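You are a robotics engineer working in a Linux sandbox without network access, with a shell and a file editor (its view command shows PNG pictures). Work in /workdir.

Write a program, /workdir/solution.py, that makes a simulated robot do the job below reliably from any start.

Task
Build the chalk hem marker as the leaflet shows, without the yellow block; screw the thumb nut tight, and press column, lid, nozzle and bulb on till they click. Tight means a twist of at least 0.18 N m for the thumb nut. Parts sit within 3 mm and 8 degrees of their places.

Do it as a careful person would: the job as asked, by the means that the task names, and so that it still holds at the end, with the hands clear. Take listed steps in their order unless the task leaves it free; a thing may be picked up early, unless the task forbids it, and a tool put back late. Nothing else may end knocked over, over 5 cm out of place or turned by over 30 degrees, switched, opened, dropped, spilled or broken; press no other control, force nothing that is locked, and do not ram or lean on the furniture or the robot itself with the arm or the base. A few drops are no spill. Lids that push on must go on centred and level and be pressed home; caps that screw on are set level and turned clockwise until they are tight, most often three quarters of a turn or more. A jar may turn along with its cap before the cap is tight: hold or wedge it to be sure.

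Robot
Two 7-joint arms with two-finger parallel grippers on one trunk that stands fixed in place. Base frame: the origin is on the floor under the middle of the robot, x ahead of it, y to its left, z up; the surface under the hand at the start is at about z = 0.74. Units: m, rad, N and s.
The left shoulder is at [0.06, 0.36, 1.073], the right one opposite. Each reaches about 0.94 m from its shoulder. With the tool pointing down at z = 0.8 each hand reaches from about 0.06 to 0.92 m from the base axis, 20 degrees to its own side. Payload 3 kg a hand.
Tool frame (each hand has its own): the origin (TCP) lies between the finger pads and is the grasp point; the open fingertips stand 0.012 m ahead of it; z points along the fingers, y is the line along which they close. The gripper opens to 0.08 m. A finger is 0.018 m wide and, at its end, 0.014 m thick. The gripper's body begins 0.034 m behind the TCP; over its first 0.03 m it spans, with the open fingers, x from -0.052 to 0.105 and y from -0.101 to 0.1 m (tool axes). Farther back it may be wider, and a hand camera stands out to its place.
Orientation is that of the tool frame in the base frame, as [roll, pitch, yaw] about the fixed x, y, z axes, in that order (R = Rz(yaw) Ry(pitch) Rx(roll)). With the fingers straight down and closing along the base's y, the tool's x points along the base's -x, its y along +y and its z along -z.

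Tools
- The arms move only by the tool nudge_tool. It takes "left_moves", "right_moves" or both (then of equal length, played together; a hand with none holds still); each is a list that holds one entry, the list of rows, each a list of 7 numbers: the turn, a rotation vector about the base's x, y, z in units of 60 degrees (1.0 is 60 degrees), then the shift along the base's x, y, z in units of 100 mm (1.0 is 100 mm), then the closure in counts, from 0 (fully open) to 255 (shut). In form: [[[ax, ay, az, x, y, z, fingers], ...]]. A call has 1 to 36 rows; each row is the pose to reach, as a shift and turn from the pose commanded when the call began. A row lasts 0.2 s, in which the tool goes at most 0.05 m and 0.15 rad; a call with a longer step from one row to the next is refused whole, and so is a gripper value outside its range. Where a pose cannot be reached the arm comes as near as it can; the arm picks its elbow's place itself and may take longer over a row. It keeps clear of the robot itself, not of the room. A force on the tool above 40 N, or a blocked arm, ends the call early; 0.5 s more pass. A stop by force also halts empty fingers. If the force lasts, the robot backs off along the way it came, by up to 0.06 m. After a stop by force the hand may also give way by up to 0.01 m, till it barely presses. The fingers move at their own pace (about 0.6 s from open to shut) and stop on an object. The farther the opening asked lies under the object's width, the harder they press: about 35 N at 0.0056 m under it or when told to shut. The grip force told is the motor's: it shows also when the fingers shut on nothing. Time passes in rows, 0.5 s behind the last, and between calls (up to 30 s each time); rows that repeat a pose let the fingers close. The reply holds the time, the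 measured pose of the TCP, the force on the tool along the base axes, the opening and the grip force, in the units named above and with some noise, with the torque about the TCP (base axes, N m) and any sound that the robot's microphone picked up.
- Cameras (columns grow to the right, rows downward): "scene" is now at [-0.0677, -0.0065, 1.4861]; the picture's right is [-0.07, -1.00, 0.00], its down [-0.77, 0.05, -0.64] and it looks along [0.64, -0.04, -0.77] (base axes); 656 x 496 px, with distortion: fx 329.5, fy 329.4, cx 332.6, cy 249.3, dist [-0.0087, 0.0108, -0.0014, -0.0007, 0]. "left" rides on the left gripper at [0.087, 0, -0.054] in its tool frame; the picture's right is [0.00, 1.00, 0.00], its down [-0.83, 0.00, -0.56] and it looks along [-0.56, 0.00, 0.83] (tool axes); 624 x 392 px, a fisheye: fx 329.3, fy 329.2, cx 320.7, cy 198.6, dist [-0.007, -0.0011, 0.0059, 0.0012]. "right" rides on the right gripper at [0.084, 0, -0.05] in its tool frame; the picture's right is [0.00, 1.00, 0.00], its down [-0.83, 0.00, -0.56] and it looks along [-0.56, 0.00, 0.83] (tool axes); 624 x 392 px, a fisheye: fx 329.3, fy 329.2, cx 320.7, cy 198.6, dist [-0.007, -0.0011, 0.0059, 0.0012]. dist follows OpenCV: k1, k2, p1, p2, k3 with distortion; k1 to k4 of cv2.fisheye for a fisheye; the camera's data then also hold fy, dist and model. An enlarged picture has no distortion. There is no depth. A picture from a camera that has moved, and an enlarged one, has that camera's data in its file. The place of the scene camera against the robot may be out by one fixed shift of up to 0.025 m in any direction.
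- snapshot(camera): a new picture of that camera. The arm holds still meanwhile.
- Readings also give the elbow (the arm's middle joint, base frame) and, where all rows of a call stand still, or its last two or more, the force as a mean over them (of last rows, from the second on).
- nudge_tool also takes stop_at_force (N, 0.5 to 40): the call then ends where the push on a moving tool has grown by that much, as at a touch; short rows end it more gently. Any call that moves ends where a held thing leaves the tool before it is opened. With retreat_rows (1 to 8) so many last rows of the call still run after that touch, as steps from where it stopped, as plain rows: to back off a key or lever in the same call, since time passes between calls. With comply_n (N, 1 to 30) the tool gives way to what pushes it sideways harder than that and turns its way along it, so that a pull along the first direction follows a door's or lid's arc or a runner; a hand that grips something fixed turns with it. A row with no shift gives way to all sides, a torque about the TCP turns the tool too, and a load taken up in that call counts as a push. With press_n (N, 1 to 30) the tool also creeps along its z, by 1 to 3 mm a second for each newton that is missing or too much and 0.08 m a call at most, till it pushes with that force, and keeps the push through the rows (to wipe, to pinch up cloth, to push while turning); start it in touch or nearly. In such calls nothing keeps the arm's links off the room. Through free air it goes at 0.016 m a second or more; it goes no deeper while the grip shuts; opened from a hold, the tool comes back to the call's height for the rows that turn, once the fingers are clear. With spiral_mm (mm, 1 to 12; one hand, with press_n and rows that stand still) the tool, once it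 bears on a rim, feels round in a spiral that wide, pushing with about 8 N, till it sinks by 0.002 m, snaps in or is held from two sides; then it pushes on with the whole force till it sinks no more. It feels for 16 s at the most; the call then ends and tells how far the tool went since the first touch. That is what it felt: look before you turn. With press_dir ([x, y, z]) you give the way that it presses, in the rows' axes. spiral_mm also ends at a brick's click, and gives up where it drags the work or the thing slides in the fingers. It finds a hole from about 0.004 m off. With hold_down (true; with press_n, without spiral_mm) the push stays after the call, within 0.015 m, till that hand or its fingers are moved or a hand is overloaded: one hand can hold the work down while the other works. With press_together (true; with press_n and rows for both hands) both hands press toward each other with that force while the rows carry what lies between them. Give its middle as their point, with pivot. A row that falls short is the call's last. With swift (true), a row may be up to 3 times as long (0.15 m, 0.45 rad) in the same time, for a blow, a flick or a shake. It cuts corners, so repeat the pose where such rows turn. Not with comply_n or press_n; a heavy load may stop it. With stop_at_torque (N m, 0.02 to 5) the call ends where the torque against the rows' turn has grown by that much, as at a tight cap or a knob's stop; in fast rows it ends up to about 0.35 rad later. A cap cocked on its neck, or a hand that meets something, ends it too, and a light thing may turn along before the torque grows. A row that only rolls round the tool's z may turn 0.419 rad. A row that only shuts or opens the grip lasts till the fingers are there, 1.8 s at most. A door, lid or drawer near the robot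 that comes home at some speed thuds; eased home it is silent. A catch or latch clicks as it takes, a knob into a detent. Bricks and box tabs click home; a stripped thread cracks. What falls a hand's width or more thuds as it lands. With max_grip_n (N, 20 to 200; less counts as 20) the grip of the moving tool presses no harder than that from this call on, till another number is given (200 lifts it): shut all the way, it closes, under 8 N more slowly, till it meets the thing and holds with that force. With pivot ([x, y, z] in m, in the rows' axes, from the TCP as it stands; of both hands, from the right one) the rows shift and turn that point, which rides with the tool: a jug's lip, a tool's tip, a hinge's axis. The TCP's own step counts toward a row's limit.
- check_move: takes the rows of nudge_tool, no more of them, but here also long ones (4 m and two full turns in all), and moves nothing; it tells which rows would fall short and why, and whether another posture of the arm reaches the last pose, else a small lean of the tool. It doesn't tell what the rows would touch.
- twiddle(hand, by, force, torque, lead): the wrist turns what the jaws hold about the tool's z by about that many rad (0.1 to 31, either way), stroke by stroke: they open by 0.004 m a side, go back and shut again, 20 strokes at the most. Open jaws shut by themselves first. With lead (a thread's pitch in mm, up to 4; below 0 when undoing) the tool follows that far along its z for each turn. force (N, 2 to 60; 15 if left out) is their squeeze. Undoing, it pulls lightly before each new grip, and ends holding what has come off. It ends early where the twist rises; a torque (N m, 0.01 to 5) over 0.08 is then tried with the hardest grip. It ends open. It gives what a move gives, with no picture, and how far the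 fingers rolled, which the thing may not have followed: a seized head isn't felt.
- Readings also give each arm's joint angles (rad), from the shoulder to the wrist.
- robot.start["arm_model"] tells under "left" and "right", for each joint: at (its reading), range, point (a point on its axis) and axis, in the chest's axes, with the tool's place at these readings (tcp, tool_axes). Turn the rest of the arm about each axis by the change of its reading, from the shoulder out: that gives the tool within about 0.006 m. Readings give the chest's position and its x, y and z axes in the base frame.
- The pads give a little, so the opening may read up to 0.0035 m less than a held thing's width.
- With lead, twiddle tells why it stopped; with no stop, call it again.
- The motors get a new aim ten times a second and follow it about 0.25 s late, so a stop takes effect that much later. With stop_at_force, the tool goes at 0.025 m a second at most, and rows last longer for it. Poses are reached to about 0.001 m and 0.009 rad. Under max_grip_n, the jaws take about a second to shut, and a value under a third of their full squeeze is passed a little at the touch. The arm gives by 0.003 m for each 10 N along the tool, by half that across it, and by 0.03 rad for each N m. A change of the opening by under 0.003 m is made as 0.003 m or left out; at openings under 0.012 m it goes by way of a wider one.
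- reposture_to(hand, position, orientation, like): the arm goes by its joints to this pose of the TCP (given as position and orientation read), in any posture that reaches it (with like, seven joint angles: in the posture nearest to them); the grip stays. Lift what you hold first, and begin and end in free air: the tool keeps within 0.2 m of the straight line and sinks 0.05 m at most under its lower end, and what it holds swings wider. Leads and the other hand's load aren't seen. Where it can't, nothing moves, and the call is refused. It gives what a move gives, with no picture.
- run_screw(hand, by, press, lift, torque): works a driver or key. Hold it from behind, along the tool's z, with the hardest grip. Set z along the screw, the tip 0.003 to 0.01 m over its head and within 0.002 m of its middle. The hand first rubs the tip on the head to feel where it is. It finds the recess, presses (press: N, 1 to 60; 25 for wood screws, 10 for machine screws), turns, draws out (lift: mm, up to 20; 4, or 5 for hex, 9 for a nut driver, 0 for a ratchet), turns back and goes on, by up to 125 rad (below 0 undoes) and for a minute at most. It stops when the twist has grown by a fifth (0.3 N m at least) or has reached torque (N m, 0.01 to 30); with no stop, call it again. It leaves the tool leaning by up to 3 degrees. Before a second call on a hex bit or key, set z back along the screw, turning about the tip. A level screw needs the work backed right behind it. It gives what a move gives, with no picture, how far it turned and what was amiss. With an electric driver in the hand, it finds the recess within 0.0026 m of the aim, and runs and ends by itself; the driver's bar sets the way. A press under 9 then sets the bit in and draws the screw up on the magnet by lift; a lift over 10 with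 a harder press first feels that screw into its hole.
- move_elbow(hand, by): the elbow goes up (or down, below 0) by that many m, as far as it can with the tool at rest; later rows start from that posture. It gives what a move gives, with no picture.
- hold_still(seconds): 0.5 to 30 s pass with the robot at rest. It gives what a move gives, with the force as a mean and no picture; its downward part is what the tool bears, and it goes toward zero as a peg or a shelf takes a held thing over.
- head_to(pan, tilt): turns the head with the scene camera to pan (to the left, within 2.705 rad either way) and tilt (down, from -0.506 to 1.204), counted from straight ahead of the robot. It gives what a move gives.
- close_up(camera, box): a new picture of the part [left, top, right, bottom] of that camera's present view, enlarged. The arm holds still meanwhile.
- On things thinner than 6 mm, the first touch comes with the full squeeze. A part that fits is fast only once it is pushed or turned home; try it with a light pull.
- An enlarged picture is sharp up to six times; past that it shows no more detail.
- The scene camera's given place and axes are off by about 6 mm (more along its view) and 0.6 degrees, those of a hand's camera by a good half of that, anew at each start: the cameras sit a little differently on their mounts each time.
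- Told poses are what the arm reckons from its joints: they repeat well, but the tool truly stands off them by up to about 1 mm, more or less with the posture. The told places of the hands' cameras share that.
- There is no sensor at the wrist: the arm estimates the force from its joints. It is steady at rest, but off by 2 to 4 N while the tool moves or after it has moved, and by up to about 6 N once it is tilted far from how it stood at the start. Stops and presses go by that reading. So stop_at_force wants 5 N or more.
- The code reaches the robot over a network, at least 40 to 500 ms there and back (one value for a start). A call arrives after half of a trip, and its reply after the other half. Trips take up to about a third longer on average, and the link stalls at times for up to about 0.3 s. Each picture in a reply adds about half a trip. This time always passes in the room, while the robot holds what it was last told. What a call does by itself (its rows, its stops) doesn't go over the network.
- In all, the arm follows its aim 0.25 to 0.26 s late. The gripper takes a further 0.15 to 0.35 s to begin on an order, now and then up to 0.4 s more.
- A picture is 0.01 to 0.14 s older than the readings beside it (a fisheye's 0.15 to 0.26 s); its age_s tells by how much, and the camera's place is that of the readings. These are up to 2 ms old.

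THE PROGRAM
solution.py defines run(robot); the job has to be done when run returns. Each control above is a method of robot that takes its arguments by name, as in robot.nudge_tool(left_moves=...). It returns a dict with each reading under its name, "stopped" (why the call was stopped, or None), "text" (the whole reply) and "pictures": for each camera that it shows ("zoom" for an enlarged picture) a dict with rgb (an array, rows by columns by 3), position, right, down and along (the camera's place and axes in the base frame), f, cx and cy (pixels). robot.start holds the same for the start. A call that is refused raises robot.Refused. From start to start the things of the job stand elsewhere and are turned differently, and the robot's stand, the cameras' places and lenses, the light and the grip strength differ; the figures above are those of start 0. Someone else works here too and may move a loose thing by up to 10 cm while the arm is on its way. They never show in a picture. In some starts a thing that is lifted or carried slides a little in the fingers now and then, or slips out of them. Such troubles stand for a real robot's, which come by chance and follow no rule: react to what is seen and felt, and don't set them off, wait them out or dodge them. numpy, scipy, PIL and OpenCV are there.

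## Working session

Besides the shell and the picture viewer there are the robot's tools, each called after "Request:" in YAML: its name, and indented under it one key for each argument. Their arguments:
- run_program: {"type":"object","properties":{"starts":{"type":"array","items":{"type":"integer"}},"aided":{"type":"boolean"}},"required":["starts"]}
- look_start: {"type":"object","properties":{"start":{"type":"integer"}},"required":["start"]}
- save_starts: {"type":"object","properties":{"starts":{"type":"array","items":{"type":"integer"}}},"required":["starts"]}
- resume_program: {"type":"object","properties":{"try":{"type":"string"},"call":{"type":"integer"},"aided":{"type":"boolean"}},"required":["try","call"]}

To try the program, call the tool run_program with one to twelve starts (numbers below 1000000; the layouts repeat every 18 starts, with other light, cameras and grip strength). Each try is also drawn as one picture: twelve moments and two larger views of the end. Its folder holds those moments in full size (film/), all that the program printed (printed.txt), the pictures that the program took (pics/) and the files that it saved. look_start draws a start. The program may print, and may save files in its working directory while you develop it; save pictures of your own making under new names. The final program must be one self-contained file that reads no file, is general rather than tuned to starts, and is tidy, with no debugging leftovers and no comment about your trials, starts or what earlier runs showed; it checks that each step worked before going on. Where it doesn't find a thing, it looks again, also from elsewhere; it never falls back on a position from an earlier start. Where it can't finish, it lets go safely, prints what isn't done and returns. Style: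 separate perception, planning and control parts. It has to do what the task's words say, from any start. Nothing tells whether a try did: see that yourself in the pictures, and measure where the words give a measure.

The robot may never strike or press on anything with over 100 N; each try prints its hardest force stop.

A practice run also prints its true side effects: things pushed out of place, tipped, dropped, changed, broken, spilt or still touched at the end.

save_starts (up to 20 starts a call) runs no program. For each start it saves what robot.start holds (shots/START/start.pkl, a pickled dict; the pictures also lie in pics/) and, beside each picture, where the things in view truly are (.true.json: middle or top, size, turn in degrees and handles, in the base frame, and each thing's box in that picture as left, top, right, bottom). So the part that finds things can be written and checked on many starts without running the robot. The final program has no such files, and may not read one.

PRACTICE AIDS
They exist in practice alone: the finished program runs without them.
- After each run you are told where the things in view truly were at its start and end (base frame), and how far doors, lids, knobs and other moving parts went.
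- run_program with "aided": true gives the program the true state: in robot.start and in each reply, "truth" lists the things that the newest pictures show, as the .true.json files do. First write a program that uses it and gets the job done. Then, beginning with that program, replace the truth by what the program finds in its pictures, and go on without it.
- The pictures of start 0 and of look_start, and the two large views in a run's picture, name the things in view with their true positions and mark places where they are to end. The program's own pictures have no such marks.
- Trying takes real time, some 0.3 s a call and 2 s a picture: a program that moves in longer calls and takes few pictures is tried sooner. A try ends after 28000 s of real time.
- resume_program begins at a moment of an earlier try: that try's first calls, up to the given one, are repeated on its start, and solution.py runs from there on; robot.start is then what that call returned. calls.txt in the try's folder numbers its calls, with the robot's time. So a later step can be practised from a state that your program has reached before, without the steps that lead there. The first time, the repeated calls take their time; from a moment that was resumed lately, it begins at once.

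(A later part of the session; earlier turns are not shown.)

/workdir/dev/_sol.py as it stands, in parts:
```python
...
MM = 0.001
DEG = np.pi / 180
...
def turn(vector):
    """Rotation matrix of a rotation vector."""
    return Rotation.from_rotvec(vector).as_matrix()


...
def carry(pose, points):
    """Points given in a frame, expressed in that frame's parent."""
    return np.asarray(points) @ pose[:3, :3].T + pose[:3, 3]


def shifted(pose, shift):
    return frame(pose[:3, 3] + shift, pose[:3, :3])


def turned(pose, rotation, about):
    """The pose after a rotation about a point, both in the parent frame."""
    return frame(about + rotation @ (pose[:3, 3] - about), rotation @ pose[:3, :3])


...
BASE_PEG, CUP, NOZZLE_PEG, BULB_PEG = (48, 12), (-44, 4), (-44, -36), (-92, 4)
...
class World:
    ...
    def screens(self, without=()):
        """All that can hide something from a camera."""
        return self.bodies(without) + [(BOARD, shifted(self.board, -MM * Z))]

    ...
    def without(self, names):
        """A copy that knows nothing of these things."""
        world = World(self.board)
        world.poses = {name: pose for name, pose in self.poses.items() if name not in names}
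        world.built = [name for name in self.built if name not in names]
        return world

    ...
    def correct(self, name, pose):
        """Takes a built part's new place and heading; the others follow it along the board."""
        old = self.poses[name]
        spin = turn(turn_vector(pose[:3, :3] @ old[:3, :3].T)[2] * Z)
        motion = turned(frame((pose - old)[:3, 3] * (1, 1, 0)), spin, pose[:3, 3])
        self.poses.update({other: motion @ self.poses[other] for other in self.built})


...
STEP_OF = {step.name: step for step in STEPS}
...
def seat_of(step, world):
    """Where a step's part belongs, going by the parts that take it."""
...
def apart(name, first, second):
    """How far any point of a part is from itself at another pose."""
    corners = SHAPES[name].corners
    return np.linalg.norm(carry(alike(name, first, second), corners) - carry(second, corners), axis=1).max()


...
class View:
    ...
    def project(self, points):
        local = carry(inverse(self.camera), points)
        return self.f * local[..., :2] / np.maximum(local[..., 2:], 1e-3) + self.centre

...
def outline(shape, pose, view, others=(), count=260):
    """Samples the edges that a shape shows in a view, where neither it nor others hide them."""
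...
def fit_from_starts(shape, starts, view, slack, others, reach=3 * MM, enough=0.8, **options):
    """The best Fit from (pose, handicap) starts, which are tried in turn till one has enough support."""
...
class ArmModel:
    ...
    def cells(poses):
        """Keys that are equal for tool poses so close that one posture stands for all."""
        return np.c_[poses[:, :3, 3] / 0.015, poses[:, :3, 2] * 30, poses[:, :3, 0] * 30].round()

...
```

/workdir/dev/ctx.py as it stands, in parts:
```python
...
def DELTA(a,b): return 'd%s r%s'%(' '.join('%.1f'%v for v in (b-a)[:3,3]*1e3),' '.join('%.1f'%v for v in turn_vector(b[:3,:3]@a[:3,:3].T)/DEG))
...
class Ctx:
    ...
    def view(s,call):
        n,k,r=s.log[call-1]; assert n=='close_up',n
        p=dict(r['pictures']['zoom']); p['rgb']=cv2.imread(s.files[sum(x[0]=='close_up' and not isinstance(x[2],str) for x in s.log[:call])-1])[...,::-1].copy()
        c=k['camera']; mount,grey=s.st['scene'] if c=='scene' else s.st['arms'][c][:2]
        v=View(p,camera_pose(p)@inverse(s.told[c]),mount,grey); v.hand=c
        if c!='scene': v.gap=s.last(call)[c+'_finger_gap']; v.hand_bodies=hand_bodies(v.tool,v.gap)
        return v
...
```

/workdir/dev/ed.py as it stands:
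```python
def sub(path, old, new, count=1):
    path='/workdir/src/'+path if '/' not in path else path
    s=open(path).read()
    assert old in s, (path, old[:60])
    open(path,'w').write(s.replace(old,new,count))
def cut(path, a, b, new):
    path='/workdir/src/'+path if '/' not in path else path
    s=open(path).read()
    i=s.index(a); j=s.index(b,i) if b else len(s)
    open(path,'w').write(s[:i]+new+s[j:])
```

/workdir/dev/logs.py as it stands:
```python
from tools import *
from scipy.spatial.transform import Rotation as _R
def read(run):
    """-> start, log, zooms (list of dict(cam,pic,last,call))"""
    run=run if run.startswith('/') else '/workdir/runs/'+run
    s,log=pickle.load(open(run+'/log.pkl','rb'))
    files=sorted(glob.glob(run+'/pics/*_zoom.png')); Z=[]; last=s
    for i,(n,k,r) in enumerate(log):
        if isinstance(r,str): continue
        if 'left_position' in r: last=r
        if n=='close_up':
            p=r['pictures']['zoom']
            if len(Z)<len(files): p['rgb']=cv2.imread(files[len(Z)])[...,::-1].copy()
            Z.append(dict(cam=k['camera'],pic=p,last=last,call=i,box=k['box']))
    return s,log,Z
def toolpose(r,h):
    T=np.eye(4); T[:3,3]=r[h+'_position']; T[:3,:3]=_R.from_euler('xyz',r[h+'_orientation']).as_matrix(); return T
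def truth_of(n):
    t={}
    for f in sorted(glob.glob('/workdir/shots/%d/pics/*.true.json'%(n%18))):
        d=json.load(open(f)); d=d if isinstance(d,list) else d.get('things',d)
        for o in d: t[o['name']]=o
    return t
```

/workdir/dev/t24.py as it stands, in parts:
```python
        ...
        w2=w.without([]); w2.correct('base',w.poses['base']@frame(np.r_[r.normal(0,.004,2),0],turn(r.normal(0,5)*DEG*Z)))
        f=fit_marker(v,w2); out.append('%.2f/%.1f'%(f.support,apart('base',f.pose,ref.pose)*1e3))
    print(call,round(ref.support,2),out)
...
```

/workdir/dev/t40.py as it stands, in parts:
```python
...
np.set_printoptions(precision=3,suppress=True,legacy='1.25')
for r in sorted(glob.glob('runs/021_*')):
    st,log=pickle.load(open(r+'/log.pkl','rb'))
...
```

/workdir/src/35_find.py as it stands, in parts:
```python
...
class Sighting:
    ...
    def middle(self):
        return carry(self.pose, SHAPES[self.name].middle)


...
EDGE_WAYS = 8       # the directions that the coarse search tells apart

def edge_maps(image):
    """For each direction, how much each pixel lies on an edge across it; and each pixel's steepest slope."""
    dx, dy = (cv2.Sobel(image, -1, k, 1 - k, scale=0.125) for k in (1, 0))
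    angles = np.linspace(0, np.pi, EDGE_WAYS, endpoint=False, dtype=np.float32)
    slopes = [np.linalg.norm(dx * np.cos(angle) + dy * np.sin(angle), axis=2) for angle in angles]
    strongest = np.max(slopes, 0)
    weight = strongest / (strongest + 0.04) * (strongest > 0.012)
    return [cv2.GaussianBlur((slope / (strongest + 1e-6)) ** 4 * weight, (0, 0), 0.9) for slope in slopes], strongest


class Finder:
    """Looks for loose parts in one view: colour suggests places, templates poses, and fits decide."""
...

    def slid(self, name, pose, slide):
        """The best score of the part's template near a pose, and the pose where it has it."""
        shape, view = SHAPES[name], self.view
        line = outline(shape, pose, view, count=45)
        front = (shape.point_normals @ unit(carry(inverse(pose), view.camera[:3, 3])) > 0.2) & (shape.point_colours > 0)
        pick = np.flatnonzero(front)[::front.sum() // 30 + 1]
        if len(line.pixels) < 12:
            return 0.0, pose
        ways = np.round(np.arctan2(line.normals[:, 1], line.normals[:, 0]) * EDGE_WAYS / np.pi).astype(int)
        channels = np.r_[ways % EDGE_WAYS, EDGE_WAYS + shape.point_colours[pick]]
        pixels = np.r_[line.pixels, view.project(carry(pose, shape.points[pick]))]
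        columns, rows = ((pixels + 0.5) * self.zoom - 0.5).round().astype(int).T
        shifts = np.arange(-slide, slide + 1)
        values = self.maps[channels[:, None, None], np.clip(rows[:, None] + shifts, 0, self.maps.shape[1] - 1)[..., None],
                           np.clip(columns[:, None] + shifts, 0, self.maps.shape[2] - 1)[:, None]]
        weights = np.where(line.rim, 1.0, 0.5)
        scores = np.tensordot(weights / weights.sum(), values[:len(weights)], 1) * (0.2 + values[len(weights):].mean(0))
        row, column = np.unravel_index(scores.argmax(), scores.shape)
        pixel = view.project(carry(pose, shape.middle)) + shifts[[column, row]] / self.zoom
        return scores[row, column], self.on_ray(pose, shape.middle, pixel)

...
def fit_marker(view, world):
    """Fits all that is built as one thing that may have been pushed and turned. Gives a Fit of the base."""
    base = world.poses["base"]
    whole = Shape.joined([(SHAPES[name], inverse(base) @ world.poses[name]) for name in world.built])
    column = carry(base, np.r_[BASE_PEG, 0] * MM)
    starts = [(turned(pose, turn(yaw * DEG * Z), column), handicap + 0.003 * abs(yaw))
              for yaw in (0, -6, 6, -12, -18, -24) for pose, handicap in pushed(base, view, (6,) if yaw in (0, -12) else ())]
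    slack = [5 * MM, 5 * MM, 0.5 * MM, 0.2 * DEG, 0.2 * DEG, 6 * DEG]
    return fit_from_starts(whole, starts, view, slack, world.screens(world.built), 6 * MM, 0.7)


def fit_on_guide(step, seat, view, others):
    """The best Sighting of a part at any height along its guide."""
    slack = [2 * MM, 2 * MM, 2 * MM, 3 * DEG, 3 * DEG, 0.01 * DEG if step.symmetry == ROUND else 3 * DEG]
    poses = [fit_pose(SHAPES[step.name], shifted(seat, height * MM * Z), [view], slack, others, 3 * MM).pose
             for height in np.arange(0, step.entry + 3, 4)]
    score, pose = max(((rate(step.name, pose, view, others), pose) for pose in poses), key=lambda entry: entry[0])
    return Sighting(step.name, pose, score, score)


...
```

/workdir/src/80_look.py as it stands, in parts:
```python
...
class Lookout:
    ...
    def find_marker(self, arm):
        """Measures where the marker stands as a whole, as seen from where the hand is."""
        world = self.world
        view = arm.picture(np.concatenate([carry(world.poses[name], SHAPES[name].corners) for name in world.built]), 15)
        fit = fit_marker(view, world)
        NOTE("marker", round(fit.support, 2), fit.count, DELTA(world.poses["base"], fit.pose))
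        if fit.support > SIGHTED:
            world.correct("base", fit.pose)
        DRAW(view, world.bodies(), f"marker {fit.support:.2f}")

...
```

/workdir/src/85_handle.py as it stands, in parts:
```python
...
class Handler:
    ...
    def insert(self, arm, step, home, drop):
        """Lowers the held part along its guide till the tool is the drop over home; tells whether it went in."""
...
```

```bash
cd /workdir; cat dev/ctx.py; python3 - <<'E'
import sys; sys.path.insert(0,'dev')
from ed import *
f='35_find.py'
sub(f,'''    def slid(self, name, pose, slide):''','''    def cells(self, pixels):
        return np.moveaxis(((pixels + 0.5) * self.zoom - 0.5).round().astype(int), -1, 0)

    def look_up(self, channels, rows, columns):
        return self.maps[channels, np.clip(rows, 0, self.maps.shape[1] - 1), np.clip(columns, 0, self.maps.shape[2] - 1)]

    def shoved(self, shape, pose):
        """The pose, slid and turned on the board, at which the outline of a large thing lies best on edges."""
        steps = np.arange(-30, 31) * self.CELL
        shifts, found = np.array([(x, y, 0) for x in steps for y in steps]), []
        for yaw in np.arange(-24, 25, 2) * DEG:
            start = turned(pose, turn(yaw * Z), carry(pose, shape.middle))
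            line = outline(shape, start, self.view, count=70)
            if len(line.points):
                columns, rows = self.cells(self.view.project(carry(start, line.points)[:, None] + shifts))
                scores = self.look_up(edge_ways(line)[:, None], rows, columns).mean(0)
                found.append((scores.max(), shifted(start, shifts[scores.argmax()])))
        return max(found, key=lambda entry: entry[0], default=(0, pose))[1]

    def slid(self, name, pose, slide):''')
cut(f,'        ways = np.round(np.arctan2(line.normals','        weights = np.where(line.rim, 1.0, 0.5)','''        channels = np.r_[edge_ways(line), EDGE_WAYS + shape.point_colours[pick]]
        columns, rows = self.cells(np.r_[line.pixels, view.project(carry(pose, shape.points[pick]))])
        shifts = np.arange(-slide, slide + 1)
        values = self.look_up(channels[:, None, None], (rows[:, None] + shifts)[..., None],
                              (columns[:, None] + shifts)[:, None])
''')
sub(f,'''def edge_maps(image):''','''def edge_ways(line):
    """The direction across each point of an outline, as an index to the edge maps."""
    return np.round(np.arctan2(line.normals[:, 1], line.normals[:, 0]) * EDGE_WAYS / np.pi).astype(int) % EDGE_WAYS


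def edge_maps(image):''')
cut(f,'    column = carry(base, np.r_[BASE_PEG, 0] * MM)','def fit_on_guide','''    starts = [(base, 0), (Finder(view, world, world.middle("base")).shoved(whole, base), 0.02)]
    slack = [5 * MM, 5 * MM, 0.5 * MM, 0.2 * DEG, 0.2 * DEG, 6 * DEG]
    return fit_from_starts(whole, starts, view, slack, world.screens(world.built), 5 * MM, 0.7)


''')
sub('80_look.py','''SHAPES[name].corners) for name in world.built]), 15)''','''SHAPES[name].corners) for name in world.built]), 25)''')
E
./build.sh dev/tail.py
cat > dev/t46.py <<'E'
import sys,time,re,glob; sys.path.insert(0,'dev')
from ctx import *
rng=np.random.default_rng(0)
for run in sorted(glob.glob('runs/021_*')):
    run=run[5:]
    notes=open('runs/%s/notes.txt'%run).read()
    call=int(re.findall(r'\[(\d+)\] marker',notes[:notes.index('===== jar')])[-1])
    c=Ctx(run,'jar'); v=c.view(call-1); true=c.world.poses['base'].copy(); c.world.built.remove('nut')
    out=[]
    for k in range(4):
        w=c.world.without([]); d=rng.uniform(-1,1,3)*(.022,.022,18*DEG)*(k>0)
        w.correct('base',turned(shifted(true,np.r_[d[:2],0]),turn(d[2]*Z),true[:3,3]))
        t=time.time(); f=fit_marker(v,w)
        out.append('%.2f/%.1f'%(f.support,apart('base',f.pose,true)/MM))
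    print(run,out,'%.1fs'%(time.time()-t))
E
export OMP_NUM_THREADS=1 OPENBLAS_NUM_THREADS=1; python3 dev/t46.py
```

```text
"""Ctx(run, part): world/models at a checkpoint; .view(call) gives the View of that close_up call."""
from logs import *
import os
if not os.environ.get('NOLOAD'): S=load(79)
import _sol as S
from _sol import *
np.set_printoptions(linewidth=200,legacy='1.25',suppress=True)
def DELTA(a,b): return 'd%s r%s'%(' '.join('%.1f'%v for v in (b-a)[:3,3]*1e3),' '.join('%.1f'%v for v in turn_vector(b[:3,:3]@a[:3,:3].T)/DEG))
_logs={}
class Ctx:
    def __init__(s,run,part):
        s.dir='/workdir/runs/'+run; st=s.st=pickle.load(open(s.dir+'/cp_%s.pkl'%part.split()[0],'rb'))
        if run not in _logs: _logs.clear(); _logs[run]=pickle.load(open(s.dir+'/log.pkl','rb'))
        s.start,s.log=_logs[run]; s.files=sorted(glob.glob(s.dir+'/pics/*_zoom.png'))
        s.world=w=World(st['board']); w.poses=dict(st['poses']); w.built=list(st['built']); w.doubtful=set(st['doubtful'])
        s0=st['start']; s.models={h:ArmModel(s0['arm_model'][h],np.array(s0['chest position'])) for h in HANDS}
        s.told={h:inverse(toolpose(s0,h))@camera_pose(s0['pictures'][h]) for h in HANDS}; s.told['scene']=camera_pose(s0['pictures']['scene'])
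        s.notes=open(s.dir+'/notes.txt').read().splitlines()
    def last(s,call): return next(r for n,k,r in s.log[:call][::-1] if not isinstance(r,str) and 'left_position' in r)
    def view(s,call):
        n,k,r=s.log[call-1]; assert n=='close_up',n
        p=dict(r['pictures']['zoom']); p['rgb']=cv2.imread(s.files[sum(x[0]=='close_up' and not isinstance(x[2],str) for x in s.log[:call])-1])[...,::-1].copy()
        c=k['camera']; mount,grey=s.st['scene'] if c=='scene' else s.st['arms'][c][:2]
        v=View(p,camera_pose(p)@inverse(s.told[c]),mount,grey); v.hand=c
        if c!='scene': v.gap=s.last(call)[c+'_finger_gap']; v.hand_bodies=hand_bodies(v.tool,v.gap)
        return v
    def pics(s,a,b): return [i for i in range(a,b+1) if s.log[i-1][0]=='close_up']
def show(items,out='/tmp/m.png',cols=4,w=400):
    sheet([overlay(S,v,b,crop=False,count=200) for v,b,l in items],out,cols,w,[l for v,b,l in items])Traceback (most recent call last):
  File "/workdir/dev/t46.py", line 8, in <module>
    c=Ctx(run,'jar'); v=c.view(call-1); true=c.world.poses['base'].copy(); c.world.built.remove('nut')
                        ~~~~~~^^^^^^^^
  File "/workdir/dev/ctx.py", line 21, in view
    n,k,r=s.log[call-1]; assert n=='close_up',n
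                                ^^^^^^^^^^^^^
AssertionError: nudge_tool
```

```bash
cd /workdir; sed -i 's/c.view(call-1)/c.view(call)/' dev/t46.py; export OMP_NUM_THREADS=1 OPENBLAS_NUM_THREADS=1; python3 dev/t46.py
```

```text
021_start36 ['0.76/0.5', '0.76/0.5', '0.74/0.4', '0.74/0.4'] 0.4s
021_start37 ['0.78/0.2', '0.78/0.2', '0.77/0.2', '0.77/0.3'] 0.4s
021_start38 ['0.65/0.3', '0.67/0.1', '0.65/0.3', '0.67/0.1'] 0.4s
021_start40 ['0.76/0.2', '0.76/0.1', '0.76/0.2', '0.77/0.3'] 0.4s
021_start43 ['0.72/0.2', '0.72/0.3', '0.72/0.2', '0.70/0.3'] 0.4s
021_start45 ['0.81/0.2', '0.82/0.2', '0.80/0.2', '0.81/0.2'] 0.4s
021_start46 ['0.62/0.2', '0.64/0.3', '0.64/0.3', '0.64/0.3'] 0.4s
021_start47 ['0.72/0.2', '0.72/0.4', '0.71/0.4', '0.72/0.2'] 0.4s
021_start52 ['0.74/0.3', '0.75/0.3', '0.75/0.3', '0.74/0.3'] 0.4s
021_start59 ['0.75/0.4', '0.75/0.6', '0.75/0.6', '0.75/0.5'] 0.4s
```

```bash
cd /workdir; export OMP_NUM_THREADS=1 OPENBLAS_NUM_THREADS=1; grep -E "\] guide [a-z ]+ 0\.[0-5]" runs/02[0-2]_*/notes.txt runs/019_*/notes.txt | cut -c6-110; sed -n '/^\[20[0-9]\]\|^\[21[0-9]\]/p' runs/020_start31/notes.txt | cut -c1-140; cat > dev/t47.py <<'E'
import sys,time,re,glob; sys.path.insert(0,'dev')
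from ctx import *
items=[]
for run,part,call in (('021_start47','nut',147),('020_start31','jar',211)):
    c=Ctx(run,part); v=c.view(call); w=c.world
    if part=='nut': w.poses['nut']=seat_of(STEP_OF['nut'],w)
    else: w.built.remove('nut')
    f=fit_marker(v,w); print(run,f.support,DELTA(w.poses['base'],f.pose))
E
python3 dev/t47.py
```

```text
020_start21/notes.txt:[374] guide carriage 0.57 181 d0.2 -0.4 0.0 r-0.0 0.0 0.3
020_start23/notes.txt:[234] guide carriage 0.59 253 d-2.1 -2.4 0.0 r-0.0 -0.0 -2.2
020_start24/notes.txt:[216] guide carriage 0.56 363 d0.0 0.2 0.0 r0.0 0.0 0.0
020_start31/notes.txt:[211] guide carriage 0.21 275 d5.1 -2.0 0.0 r-0.0 0.0 0.1
020_start32/notes.txt:[242] guide carriage 0.59 241 d-1.0 0.1 0.0 r0.0 -0.0 -1.2
020_start34/notes.txt:[100] guide base 0.51 102 d1.1 -2.4 0.0 r-0.0 -0.0 0.1
020_start35/notes.txt:[228] guide carriage 0.39 268 d-1.4 -0.5 0.0 r-0.0 -0.0 -0.5
020_start35/notes.txt:[338] guide carriage 0.58 213 d-1.8 -0.4 0.0 r0.0 0.0 -1.0
020_start42/notes.txt:[255] guide carriage 0.56 242 d-0.1 -0.4 0.0 r-0.0 0.0 -0.6
021_start38/notes.txt:[488] guide carriage 0.58 263 d-0.8 1.0 0.0 r-0.0 -0.0 0.1
021_start40/notes.txt:[145] guide column 0.57 188 d-0.0 -0.1 0.0 r-0.0 0.0 -0.6
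021_start40/notes.txt:[223] guide carriage 0.59 266 d-0.1 0.9 0.0 r0.0 -0.0 -0.3
021_start43/notes.txt:[255] guide carriage 0.53 360 d0.8 -0.5 0.0 r-0.0 0.0 -0.2
021_start46/notes.txt:[238] guide carriage 0.59 358 d0.8 1.8 0.0 r-0.0 0.0 0.4
021_start46/notes.txt:[341] guide nozzle 0.47 339 d-2.2 0.4 0.0 r-0.0 -0.0 -2.2
021_start47/notes.txt:[147] guide sleeve 0.35 107 d-3.8 -2.6 0.0 r-0.0 -0.0 -0.4
021_start47/notes.txt:[364] guide carriage 0.52 179 d1.0 1.1 0.0 r0.0 0.0 0.3
019_start19/notes.txt:[222] guide carriage 0.39 265 d-2.6 -1.1 0.0 r-0.0 0.0 -1.2
019_start19/notes.txt:[336] guide carriage 0.55 392 d-0.9 -0.4 0.0 r0.0 0.0 -0.4
019_start20/notes.txt:[51] guide column 0.59 350 d-0.5 0.3 0.0 r0.0 0.0 0.4
019_start22/notes.txt:[130] guide column 0.54 213 d0.3 -0.2 -0.0 r0.0 -0.0 -1.3
019_start24/notes.txt:[215] guide carriage 0.24 357 d0.3 2.1 0.0 r0.0 -0.0 0.2
019_start25/notes.txt:[201] guide carriage 0.55 367 d0.8 -0.4 0.0 r0.0 0.0 -2.2
019_start28/notes.txt:[153] guide column 0.53 333 d1.0 -2.3 -0.0 r0.0 0.0 -0.2
019_start28/notes.txt:[319] guide carriage 0.53 370 d-2.2 0.4 0.0 r0.0 -0.0 1.2
019_start32/notes.txt:[72] guide column 0.5 360 d0.3 0.8 0.0 r-0.0 -0.0 0.2
019_start32/notes.txt:[133] guide column 0.5 381 d0.1 0.4 0.0 r0.0 0.0 0.7
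019_start33/notes.txt:[94] guide column 0.57 378 d-0.8 0.4 0.0 r0.0 -0.0 -0.0
019_start33/notes.txt:[259] guide carriage 0.59 381 d-3.6 -1.2 0.0 r-0.0 -0.0 -3.9
[200] inspect jar (0.79, array([ 1.5,  0.4, -0.3]), 0.5)
[203] grasp jar False 0.0313 33.5 d0.9 0.2 0.5 r0.3 0.1 -0.2
[209] held jar 0.85 d-0.4 -0.0 -0.5 r0.1 0.4 -0.3 True gap 0.0313
[211] marker 0.27 165 d0.9 -0.1 0.0 r-0.0 -0.0 -1.9
[211] guide carriage 0.21 275 d5.1 -2.0 0.0 r-0.0 0.0 0.1
[211] TROUBLE the carriage is not where it was
[216] held jar 0.84 d-0.0 -0.0 -0.0 r0.0 -0.0 0.1 True gap 0.0313
[218] set down False d0.9 -0.4 0.2 r0.2 -0.3 -0.2
021_start47 0.5043908959451582 d-10.0 -9.4 -0.3 r0.0 0.1 5.8
020_start31 0.6030353263062824 d7.0 3.1 0.0 r0.1 0.1 -10.9
```

```bash
cd /workdir; cat src/60_grasp.py
```

```text
# =============================================================================
# Planning: grips and transfers
# =============================================================================


BACK_OFF = 0.055                            # a part is looked at from this far behind its grasp
HOVER = 0.016                               # and held this far over its guide while that is looked at
RELEASE = 7 * MM                            # the fingers open by this much to let go
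GOOD_ENOUGH, STOP_OVER = 3.0, 1.0           # costs: of a transfer that needs no better, and of setting a part down
CROSSING = 0.24                             # how far a hand goes over to the other hand's side


@dataclass
class Grip:
    tool: np.ndarray        # the tool's pose in the part's frame
    width: float
    cost: float
    give: float             # by how much less than the width the shut fingers may be apart


@dataclass
class Transfer:
    """One pick and one put: the tool's pose at the part, and the part's pose where it is let go."""
    hand: str
    grip: Grip
    pick: np.ndarray
    opening: float
    goal: np.ndarray
    final: bool
    cost: float


LEANS = sorted({sign * lean for lean in (0, 12, 22, 33, 45, 56, 68, 80, 90, 112, 135, 158) for sign in (1, -1)} | {180})


def fits_the_hand(points, width):
    """Whether a part, given by its points in the tool's frame, is clear of the palm and the nearly shut fingers."""
    return (box_distances(finger_boxes(width + 3 * MM), points).min() > 0
            and box_distances(HAND_BODY, points).min() > 4 * MM)


@functools.lru_cache(None)
def grips_of(name):
    """The ways to hold a part: pinches, leans about the closing axis, and places of the pads."""
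    step, shape, grips = STEP_OF[name], SHAPES[name], []
    for pinch, side, lean in itertools.product(step.pinches, (0, 180) if step.symmetry == 1 else (0,), LEANS):
        middle, half = (pinch.high + pinch.low) / 2, (pinch.high - pinch.low) / 2
        faces = frame(middle * MM * Z, turn((side + pinch.spin) * DEG * Z) @ turn(pinch.tip * DEG * X))
        patch = np.array([(x, 0, z) for x in np.linspace(-1, 1, 9) * pinch.breadth for z in np.arange(0.25 - half, half, 0.5)])
        rotation = turn(lean * DEG * Y) @ DOWN
        backs = (0,) if not lean else (0, 3, 6) if not pinch.breadth else (0, 3, 6, 9) if half > 4 else (0, 3, 6, 8, 10)
        for depth, back in itertools.product(np.arange(-4, min(2 * half + 4, 20), 2 if half < 12 else 3), backs):
            tool = frame((half - depth) * MM * Z - (PAD_MIDDLE + back * MM) * rotation[:, 2], rotation)
            on_pad = np.abs(carry(inverse(tool), patch * MM) - PAD_MIDDLE * Z).max(1) < PAD_HALF - 0.5 * MM
            contact = on_pad.mean() * 2 * half * max(pinch.breadth * MM / PAD_HALF, 1)
            if contact < min(4.5, 0.8 * half) or not fits_the_hand(carry(inverse(faces @ tool), shape.points), pinch.width * MM):
                continue
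            cost = 1.5 * ramp(contact, 12, 3) ** 2 + 0.006 * abs(lean) + 0.03 * back + 0.01 * depth + 1.0 * bool(pinch.tip)
            grips.append(Grip(faces @ tool, pinch.width * MM, cost, (16 if name in SOFT else 3) * MM))
    return grips


def pinch_at(points, normals, spot):
    """The two y at which pads that close along y at a spot (x, z) meet a part, and how askew (rad) they do; or None."""
    covered = np.abs(points[:, ::2] - spot).max(1) < PAD_HALF - 1.5 * MM
    if covered.sum() < 12:
        return None
    points, normals = points[covered], normals[covered]
    low, high = points[:, 1].min(), points[:, 1].max()
    near, far = points[:, 1] < low + 0.7 * MM, points[:, 1] > high - 0.7 * MM
    offset = np.linalg.norm(points[near, None, ::2] - points[far, ::2], axis=2).min()
    facing = np.clip(min(-normals[near, 1].min(), normals[far, 1].max()), -1, 1)
    askew = max(np.arccos(facing), 2 * np.arctan2(offset, high - low))
    return (low, high, askew) if askew < 33 * DEG and high - low < OPEN - 0.012 else None


def rough_grips(name, pose):
    """Grips that do to lift a part as it lies: on any two places of it that face each other."""
    shape, grips = SHAPES[name], []
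    centre = shape.points.mean(0)
    spots = np.array(list(itertools.product((0, -8, 8, -18, 18), (0, -3, -6, -9)))) * MM
    for angles in itertools.product(range(0, 360, 12), range(-30, 31, 15), range(-60, 61, 15)):
        rotation = pose[:3, :3].T @ Rotation.from_euler("ZXY", angles, degrees=True).as_matrix() @ DOWN
        points, normals = (shape.points - centre) @ rotation, shape.point_normals @ rotation
        for spot in spots:
            if pinch := pinch_at(points, normals, spot):
                low, high, askew = pinch
                tcp, width = np.array([spot[0], (low + high) / 2, spot[1] - PAD_MIDDLE]), high - low
                if fits_the_hand(points - tcp, width):
                    cost = 4 * askew + 40 * np.linalg.norm(spot)
                    grips.append(Grip(frame(centre + rotation @ tcp, rotation), width, cost, 0.5 * width))
    return grips


def posture_costs(model, tools, world, widths):
    """A first, cheap rating of many tool poses for one arm; infinite where they are out of the question."""
    slant = np.arccos(np.clip(-tools[:, 2, 2], -1, 1))
    side = np.sign(model.shoulder[1])
    costs = np.where((slant < 92 * DEG) & (side * tools[:, 1, 3] > -CROSSING), 0.8 * slant ** 2, np.inf)
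    index = np.flatnonzero(np.isfinite(costs))
    if not len(index):
        return costs
    tips = np.repeat(box_corners(finger_boxes(0)[:2]).reshape(1, -1, 3), len(index), 0)
    tips[:, :, 1] += np.repeat([1, -1], 8) * widths[index, None] / 2
    body = np.r_[box_corners(HAND_BODY).reshape(-1, 3), carry(CAMERA_PLACE, box_corners(CAMERA_BOX)[0])]
    for corners, margin in ((tips, 1.2 * MM), (body[None], 5 * MM)):
        corners = corners @ tools[index, :3, :3].transpose(0, 2, 1) + tools[index, None, :3, 3]
        costs[index[world.in_the_open(corners).min(1) < margin]] = np.inf
    index = np.flatnonzero(np.isfinite(costs))
    _, first, group = np.unique(model.cells(tools[index]), axis=0, return_index=True, return_inverse=True)
    if len(first):
        comfort = model.solve(tools[index[first]])[1][group.ravel()]
        costs[index] += np.where(comfort < 0, np.inf, 1.0 * ramp(comfort, 0.35, 0) ** 2)
    return costs + 1.0 * ramp(side * tools[:, 1, 3], -0.05, -CROSSING) + 1.5 * model.distrust(tools)


class End:
    """One end of a transfer: for each arm and grip, the best of the alike poses of the part there."""

    def __init__(self, models, world, grips, parts, check):
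        """parts[g] holds the part's poses to choose from for grip g; check rates a tool pose in full."""
        self.models, self.check, self.grips, self.parts = models, check, grips, parts
        self.tools = parts @ np.array([grip.tool for grip in self.grips])[:, None]
        widths = np.repeat([grip.width for grip in self.grips], parts.shape[1])
        self.bounds = {hand: posture_costs(model, self.tools.reshape(-1, 4, 4), world, widths).reshape(parts.shape[:2])
                       for hand, model in models.items()}

    def penalise(self, costs):
        """Adds a cost to each of the part's poses."""
        self.bounds = {hand: bounds + costs for hand, bounds in self.bounds.items()}

    def best(self, hand, g, limit):
        """(cost, tool, part, opening) of the best choice that costs less than the limit, or None."""
        found = None
        for k in np.argsort(self.bounds[hand][g]):
            bound = self.bounds[hand][g, k]
            if not bound < limit:
                break
            cost, opening = self.check(self.models[hand], self.tools[g, k], self.grips[g])
            if bound + cost < limit:
                limit, found = bound + cost, (bound + cost, self.tools[g, k], self.parts[g, k], opening)
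        return found

    def possible(self):
        return any(self.best(hand, g, 6.0) for hand, bounds in self.bounds.items() for g in np.argsort(bounds.min(1)))


def way_cost(model, obstacles, tools, opening, finger_margin=1.2 * MM):
    """The cost of how near the hand comes to things at these poses; infinite if too near or out of reach."""
    fingers = body = 0.04
    for tool in tools:
        fingers, body = np.minimum((fingers, body), obstacles.room(tool, opening)[:2])
        if fingers < finger_margin or body < 1.5 * MM:
            return np.inf
    joints, comfort = map(np.array, zip(model.posture(tools[0]), model.posture(tools[-1])))
    limb = obstacles.limb_room(model, joints)
    if comfort.min() < 0 or limb < 15 * MM:
        return np.inf
    return 0.5 * ramp(fingers, 4 * MM, 1 * MM) + 0.7 * ramp(body, 20 * MM, 2 * MM) ** 2 + ramp(limb, 45 * MM, 15 * MM)


def backed(tool, distance):
    return shifted(tool, -distance * tool[:3, 2])


def pick_cost(obstacles, model, tool, grip):
    """The cost of going in to a grasp, and the widest opening for which there is room."""
    for penalty, spare in ((0, 16 * MM), (0.25, 10 * MM), (0.8, 6 * MM)):
        cost = way_cost(model, obstacles, [backed(tool, d) for d in (0, 0.015, 0.035, BACK_OFF)], grip.width + spare)
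        if np.isfinite(cost):
            return cost + penalty, grip.width + spare
    return np.inf, None


def pick_end(models, world, name, pose, grips=None):
    """Taking a part at a pose: by the given grips, or by its usual ones from any side that is alike."""
    ways = [way for way in ways_up(name, pose) if way[2, 2] > -0.7 or way is pose]
    parts = pose[None] if grips else np.concatenate([way @ spins(STEP_OF[name].symmetry) for way in ways])
    grips = grips or grips_of(name)
    return End(models, world, grips, np.repeat(parts[None], len(grips), 0), functools.partial(pick_cost, Obstacles(world, [name])))


def seat_end(models, world, name):
    step, obstacles = STEP_OF[name], Obstacles(world, [name])
    seat = seat_of(step, world)
    up, mouth = seat[:3, 2], carry(seat, step.entry * MM * Z)
    screens = world.bodies([name, step.on])

    def check(model, tool, grip):
        lifts = np.linspace(0, (mouth - carry(tool, inverse(grip.tool)[:3, 3]))[2] + HOVER, 4)
        cost = way_cost(model, obstacles, [shifted(tool, lift * up) for lift in lifts], grip.width + RELEASE, 0.8 * MM)
        if np.isfinite(cost):
            eye = carry(shifted(tool, lifts[-1] * up), CAMERA_PLACE[:3, 3])
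            cost += 1.0 * hidden(eye, mouth[None], screens)[0]
        return cost, grip.width + RELEASE

    parts = np.concatenate([shifted(seat, drop * MM * up) @ spins(step.symmetry) for drop in step.drops])
    end = End(models, world, grips_of(name), np.repeat(parts[None], len(grips_of(name)), 0), check)
    end.penalise(0.8 * (np.arange(len(parts)) >= step.symmetry))
    return end


def table_end(models, world, name, rests, leeway, grips=None):
    """Setting a part down at one of the resting poses, or up to leeway off them about the closing axis."""
    shape, obstacles = SHAPES[name], Obstacles(world, [name])
    offs = sorted({0, leeway, -leeway}, key=abs)

    @functools.lru_cache(None)
    def choices(axis):
        poses = [turned(rest, turn(off * rest[:3, :3] @ axis), carry(rest, shape.middle)) for off in offs for rest in rests]
        return [world.rested(shape, pose) for pose in poses]

    def check(model, tool, grip):
        opening = min(grip.width + 2 * RELEASE, OPEN)
        return way_cost(model, obstacles, [tool, backed(tool, 0.025), backed(tool, BACK_OFF)], opening), opening

    grips = grips or grips_of(name)
    end = End(models, world, grips, np.array([choices(tuple(grip.tool[:3, 1].round(3))) for grip in grips]), check)
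    end.penalise(0.8 * np.repeat(offs, len(rests)).astype(bool))
    return end


def least_cost(pick, put):
    """What a transfer between two ends costs at the least."""
    own = np.array([grip.cost for grip in pick.grips])
    return min((own + pick.bounds[hand].min(1) + put.bounds[hand].min(1)).min() for hand in pick.bounds)


def join(pick, put, final, favoured=None, limit=8.0):
    """The cheapest transfer between two ends that costs less than the limit, or None."""
    options = [(grip.cost + 0.15 * (hand != favoured) + pick.bounds[hand][g].min() + put.bounds[hand][g].min(), hand, g)
               for hand in pick.bounds for g, grip in enumerate(pick.grips)]
    best = None
    for bound, hand, g in sorted(options):
        if not bound < limit - 0.1:
            break
        own = pick.grips[g].cost + 0.15 * (hand != favoured)
        there = put.best(hand, g, limit - own - pick.bounds[hand][g].min())
        here = there and pick.best(hand, g, limit - own - there[0])
        if here:
            limit = own + here[0] + there[0]
            best = Transfer(hand, pick.grips[g], here[1], here[3], there[2], final, limit)
    return best


def free_spots(world, name, bodies, count=4):
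    """Places on the board with room for a part and a hand among the bodies, the best first."""
    grid = np.array([(x, y, 0) for x in np.arange(-0.12, 0.121, 0.02) for y in np.arange(-0.34, 0.341, 0.02)])
    spots = carry(world.board, grid)
    points = np.concatenate([carry(pose, shape.points[::5]) for shape, pose in bodies])
    height = points[:, 2] - world.board[2, 3]
    room = np.minimum(cKDTree(points[:, :2]).query(spots[:, :2])[0] - SHAPES[name].radius,
                      cKDTree(points[height > 0.045, :2]).query(spots[:, :2])[0] - 0.08 if height.max() > 0.045 else 1)
    worth = np.minimum(room, 0.07) - 0.1 * np.abs(spots[:, 0] - 0.5) - 0.1 * np.maximum(np.abs(spots[:, 1]) - 0.17, 0)
    worth -= 0.03 * np.linalg.norm(spots - world.middle(name), axis=1)
    chosen = []
    for k in np.argsort(-worth):
        if room[k] > 0.012 and all(np.linalg.norm(spots[k] - other) > 0.09 for other in chosen):
            chosen.append(spots[k])
    return chosen[:count]


def adapted(transfer, model, world, name):
    """The same transfer for the part's corrected pose, or None if it no longer suits."""
    was = transfer.pick @ inverse(transfer.grip.tool)
    pose = alike(name, world.poses[name], was)
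    if angle_between(pose[:3, 2], was[:3, 2]) > 15 * DEG:
        return None
    obstacles = Obstacles(world, [name])
    for rise in (0, 1 * MM, 2 * MM):
        pick = shifted(pose @ transfer.grip.tool, rise * Z)
        cost, opening = pick_cost(obstacles, model, pick, transfer.grip)
        if np.isfinite(cost):
            return replace(transfer, pick=pick, opening=opening, grip=replace(transfer.grip, tool=inverse(pose) @ pick))
    return None


def rests_at(world, name, spot, rotation, count=12):
    """Poses in which a part rests at a spot, in so many steps of yaw."""
    shape = SHAPES[name]
    rest = world.rested(shape, frame(spot - rotation @ shape.middle, rotation))
    return [turned(rest, spin[:3, :3], spot) for spin in spins(count)]


def stand_end(models, world, name, spot):
    """Standing a part upright at a spot."""
    return table_end(models, world, name, rests_at(world, name, spot, np.eye(3)), STEP_OF[name].righting * DEG)


def plan_transfer(models, world, name, favoured=None):
    """The next transfer of a part: to its seat, else to stand it up on the board, else to lay it down afresh."""
    pick, seat = pick_end(models, world, name, world.poses[name]), seat_end(models, world, name)
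    best = join(pick, seat, True, favoured)
    if best and best.cost < GOOD_ENOUGH:
        return best
    if not pick.possible():
        return best or plan_rescue(models, world, name, favoured)
    least = best.cost if best else np.inf
    for spot in free_spots(world, name, world.bodies([name])) if name not in SOFT else []:
        first = join(pick, stand_end(models, world, name, spot), False, favoured)
        if first:
            upright = world.rested(SHAPES[name], level(first.goal))
            second = join(pick_end(models, world, name, upright), seat, True, first.hand)
            if second and first.cost + second.cost + STOP_OVER < least:
                best, least = first, first.cost + second.cost + STOP_OVER
        if least < 2 * GOOD_ENOUGH and best is first:
            break
    if best and least < 3 * GOOD_ENOUGH:
        return best
    return plan_afresh(models, world, name, favoured) or best or plan_rescue(models, world, name, favoured)


def plan_afresh(models, world, name, favoured=None):
    """A transfer that lays a part down at a place and in a way from which it can go on when its turn comes."""
    later, symmetry = at_turn_of(name, world), STEP_OF[name].symmetry
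    pick = pick_end(models, world, name, world.poses[name])
    spots = free_spots(world, name, world.bodies([name]) + later.bodies([name]))
    onward = [seat_end(models, later, name)] + [stand_end(models, later, name, spot) for spot in spots[:1]
                                                if name not in SOFT]
    now = settled(name, world.poses[name])[:3, :3]
    others = {tuple(rotation[2].round(2)): rotation for rotation in attitudes(name) if rotation[2] @ now[2] < 0.97}
    for rotation, spot in itertools.product([now, *others.values()], spots):
        rests = rests_at(world, name, spot, rotation, 8)
        picks = [pick_end(models, later, name, rest) for rest in rests]
        for k in np.argsort([min(least_cost(again, end) for end in onward) for again in picks]):
            if any(join(picks[k], end, True, limit=6.5) for end in onward):
                leeway = STEP_OF[name].righting if rotation[2, 2] > 0.99 else 15 if rotation is now else 30
                put = table_end(models, world, name, list(rests[k] @ spins(symmetry)), leeway * DEG)
                first = join(pick, put, False, favoured)
                if first:
                    return first
    return None


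def plan_rescue(models, world, name, favoured=None):
    """A transfer by a rough grip, which only gets a part out into the open."""
    pose = world.poses[name]
    grips = rough_grips(name, pose)
    if grips:
        pick = pick_end(models, world, name, pose, grips)
        ways = [(grip.cost + way[0], g) for g, grip in enumerate(grips) for hand in HANDS
                for way in [pick.best(hand, g, 6.0)] if way]
        grips = [grips[g] for _, g in sorted(ways)[:30]]
    for spot in free_spots(world, name, world.bodies([name])) if grips else []:
        put = table_end(models, world, name, rests_at(world, name, spot, settled(name, pose)[:3, :3]), 0, grips)
        transfer = join(pick_end(models, world, name, pose, grips), put, False, favoured, 12.0)
        if transfer:
            return transfer
    return None


def at_turn_of(name, world):
    """The world as it will be when the steps before a part's are done."""
    later = world.without([])
    for step in itertools.takewhile(lambda step: step.name != name, STEPS):
        if step.name not in world.built:
            later.poses[step.name] = seat_of(step, later)
    return later


def will_be_shut_in(models, world, name):
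    """Whether a loose part can be taken now, and will be out of reach behind the marker when its turn comes."""
    if name not in world.poses or np.linalg.norm(world.middle(name) - world.middle("base")) > 0.3:
        return False
    now, then = (pick_end(models, state, name, world.poses[name]) for state in (world, at_turn_of(name, world)))
    return not then.possible() and now.possible()
```

```bash
cd /workdir; cat dev/rp.py; cat dev/t20.py | head -40; sed -n 1,60p src/55_route.py
```

```text
"""Replay robot: R(run) gives back the logged replies."""
from logs import *
import os
S=load(99)
import _sol as S
from _sol import *
np.set_printoptions(linewidth=200,legacy='1.25',suppress=True)
def DELTA(a,b): return 'd%s r%s'%(' '.join('%.1f'%v for v in (b-a)[:3,3]*1e3),' '.join('%.1f'%v for v in turn_vector(b[:3,:3]@a[:3,:3].T)/DEG))
S.NOTE=lambda *a:None; S.DRAW=lambda *a:None; S.DELTA=DELTA; S.EXTRA=lambda *a:None
class Diverged(Exception): pass
class R:
    Refused=KeyError
    def __init__(s,run):
        run='/workdir/runs/'+run
        s.start,s.log=pickle.load(open(run+'/log.pkl','rb')); s.files=sorted(glob.glob(run+'/pics/*_zoom.png')); s.i=0; s.p=0
    def __getattr__(s,name):
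        def g(**k):
            n,kk,r=s.log[s.i]; s.i+=1
            if n!=name: raise Diverged((s.i,n,name))
            if n=='close_up':
                r=dict(r); r['pictures']={'zoom':dict(r['pictures']['zoom'],rgb=cv2.imread(s.files[s.p])[...,::-1].copy())}; s.p+=1
            return r
        return g
from ctx import *
def why(c,name):
    models,w=c.models,c.world; pose=w.poses[name]
    print('==',name,'mid',w.middle(name).round(3),'in board',carry(inverse(w.board),w.middle(name)).round(3),'z',pose[:3,2].round(2),'y',pose[:3,1].round(2),'low',(carry(pose,SHAPES[name].corners)[:,2]).min().round(4),'base',w.middle('base').round(2),'leaflet',w.poses['leaflet'][:3,3].round(3),round(heading(w.poses['leaflet'])/DEG))
    own=carry(pose,SHAPES[name].points)
    print('  near',{o:round(cKDTree(carry(w.poses[o],SHAPES[o].points)).query(own)[0].min()*1e3) for o in w.poses if o!=name and cKDTree(carry(w.poses[o],SHAPES[o].points)).query(own)[0].min()<0.06})
    pick=pick_end(models,w,name,pose)
    for h in HANDS:
        fin=[g for g in range(len(pick.grips)) if np.isfinite(pick.bounds[h][g].min())]
        ok=[(g,r) for g in fin for r in [pick.best(h,g,20)] if r]
        lean=lambda g:round(angle_between(pick.grips[g].tool[:3,2],-Z)/DEG)
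        print('  ',h,'bounds ok',len(fin),'of',len(pick.grips),'pick ok',len(ok),sorted({(round(r[0]),lean(g),round(pick.grips[g].width*1e3)) for g,r in ok})[:8])
        if fin and not ok:
            ob=Obstacles(w,[name]); R=[]
            for g in fin:
                for k in np.flatnonzero(np.isfinite(pick.bounds[h][g])):
                    T=pick.tools[g,k]; R.append((*np.min([ob.room(backed(T,d),pick.grips[g].width+0.006)[:2] for d in (0,.015,.035,.055)],0),ob.limb_room(models[h],models[h].posture(T)[0]),lean(g),angle_between(T[:3,2],-Z)/DEG))
            R=np.array(R); R[:,:3]*=1e3; print('     best (fingers, body, limb, lean, slant)',R[np.argsort(-np.min(R[:,:3]-(1.2,1.5,15),1))[:3]].round(1).tolist())
def studied(c,name,calls):
    w=c.world; vs=[c.view(k) for k in calls]; out=[]
    for v in vs:
        s=locate(name,v,w); out.append(fit_freely(name,s.pose,v,w))
    w.poses[name]=midway(name,out[0].pose,out[1].pose); return vs
if __name__=='__main__':
    items=[]
    c=Ctx('019_start23','pipe'); c.world.doubtful.add('pipe'); vs=studied(c,'pipe',c.pics(297,300)); why(c,'pipe'); items+=[(v,c.world.bodies(),'23') for v in vs]
    c=Ctx('019_start24','bulb'); vs=studied(c,'bulb',c.pics(346,350)); why(c,'bulb'); items+=[(v,c.world.bodies(),'24') for v in vs]
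    show(items)
# =============================================================================
# Planning: routes and viewpoints
# =============================================================================

DOWN = np.diag([-1.0, 1.0, -1.0])     # the tool pointing down, its camera toward the robot
ROW_SHIFT, ROW_TURN = 0.045, 0.14     # the longest steps of a row
CARRY_SHIFT = 0.032                   # and with a part in the hand


def between(start, goal, shares, roll=None):
    """Poses on the straight way from start to goal; roll is the turn about the tool's z on the way."""
    lean = turn_vector(swing(start[:3, 2], goal[:3, 2]))
    if roll is None:
        roll = short_roll(start, goal)
    return [frame(start[:3, 3] + s * (goal[:3, 3] - start[:3, 3]), turn(s * lean) @ start[:3, :3] @ turn(s * roll * Z))
            for s in shares]


def short_roll(start, goal):
    rest = (swing(start[:3, 2], goal[:3, 2]) @ start[:3, :3]).T @ goal[:3, :3]
    return np.arctan2(rest[1, 0], rest[0, 0])


def straight(start, goal, step=ROW_SHIFT):
    """Rows from start to goal."""
    angle = np.hypot(angle_between(start[:3, 2], goal[:3, 2]), short_roll(start, goal))
    rows = int(np.ceil(max(np.linalg.norm(goal[:3, 3] - start[:3, 3]) / step, angle / ROW_TURN - 0.03, 1e-6)))
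    return between(start, goal, np.arange(1, rows + 1) / rows)


def eased(start, rows):
    """The rows with the first and the last at half speed."""
    first = between(start, rows[0], [0.5]) + rows
    return first[:-1] + between(first[-2], first[-1], [0.5, 1])


def plan_route(model, joints, start, goal, obstacles, gap, cargo=None):
    """Rows that take the tool up, across and down to the goal clear of everything, or None.

    A part is carried slowly and no higher than need be, so that it would not fall far.
    """
    bearings = [np.arctan2(*(pose[:2, 3] - model.shoulder[:2])[::-1]) for pose in (start, goal)]
    wanted = model.roll_sign * (model.solve(goal)[0][0, 6] - joints[6]) - (bearings[1] - bearings[0])
    roll = short_roll(start, goal)
    roll += 2 * np.pi * np.round((wanted - roll) / (2 * np.pi))
    angle = np.hypot(roll, angle_between(start[:3, 2], goal[:3, 2]))
    distance = np.linalg.norm((goal - start)[:2, 3])
    ends = min(min(obstacles.room(pose, gap, cargo)) for pose in (start, goal))
    margin = min(0.018 if cargo else 0.028, max(0.8 * ends, 0.3 * (distance + 0.1 * angle)))
    step, lowest = CARRY_SHIFT if cargo else ROW_SHIFT, min(start[2, 3], goal[2, 3])

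    def clear(pose, least):
        return min(obstacles.room(pose, gap, cargo)) >= least

    def lifted(pose, height):
        return shifted(pose, (height - pose[2, 3]) * Z)

    def righted(pose, share):
        return turned(pose, turn(share * turn_vector(swing(pose[:3, 2], unit(0.15 * X - Z)))), pose[:3, 3])
```

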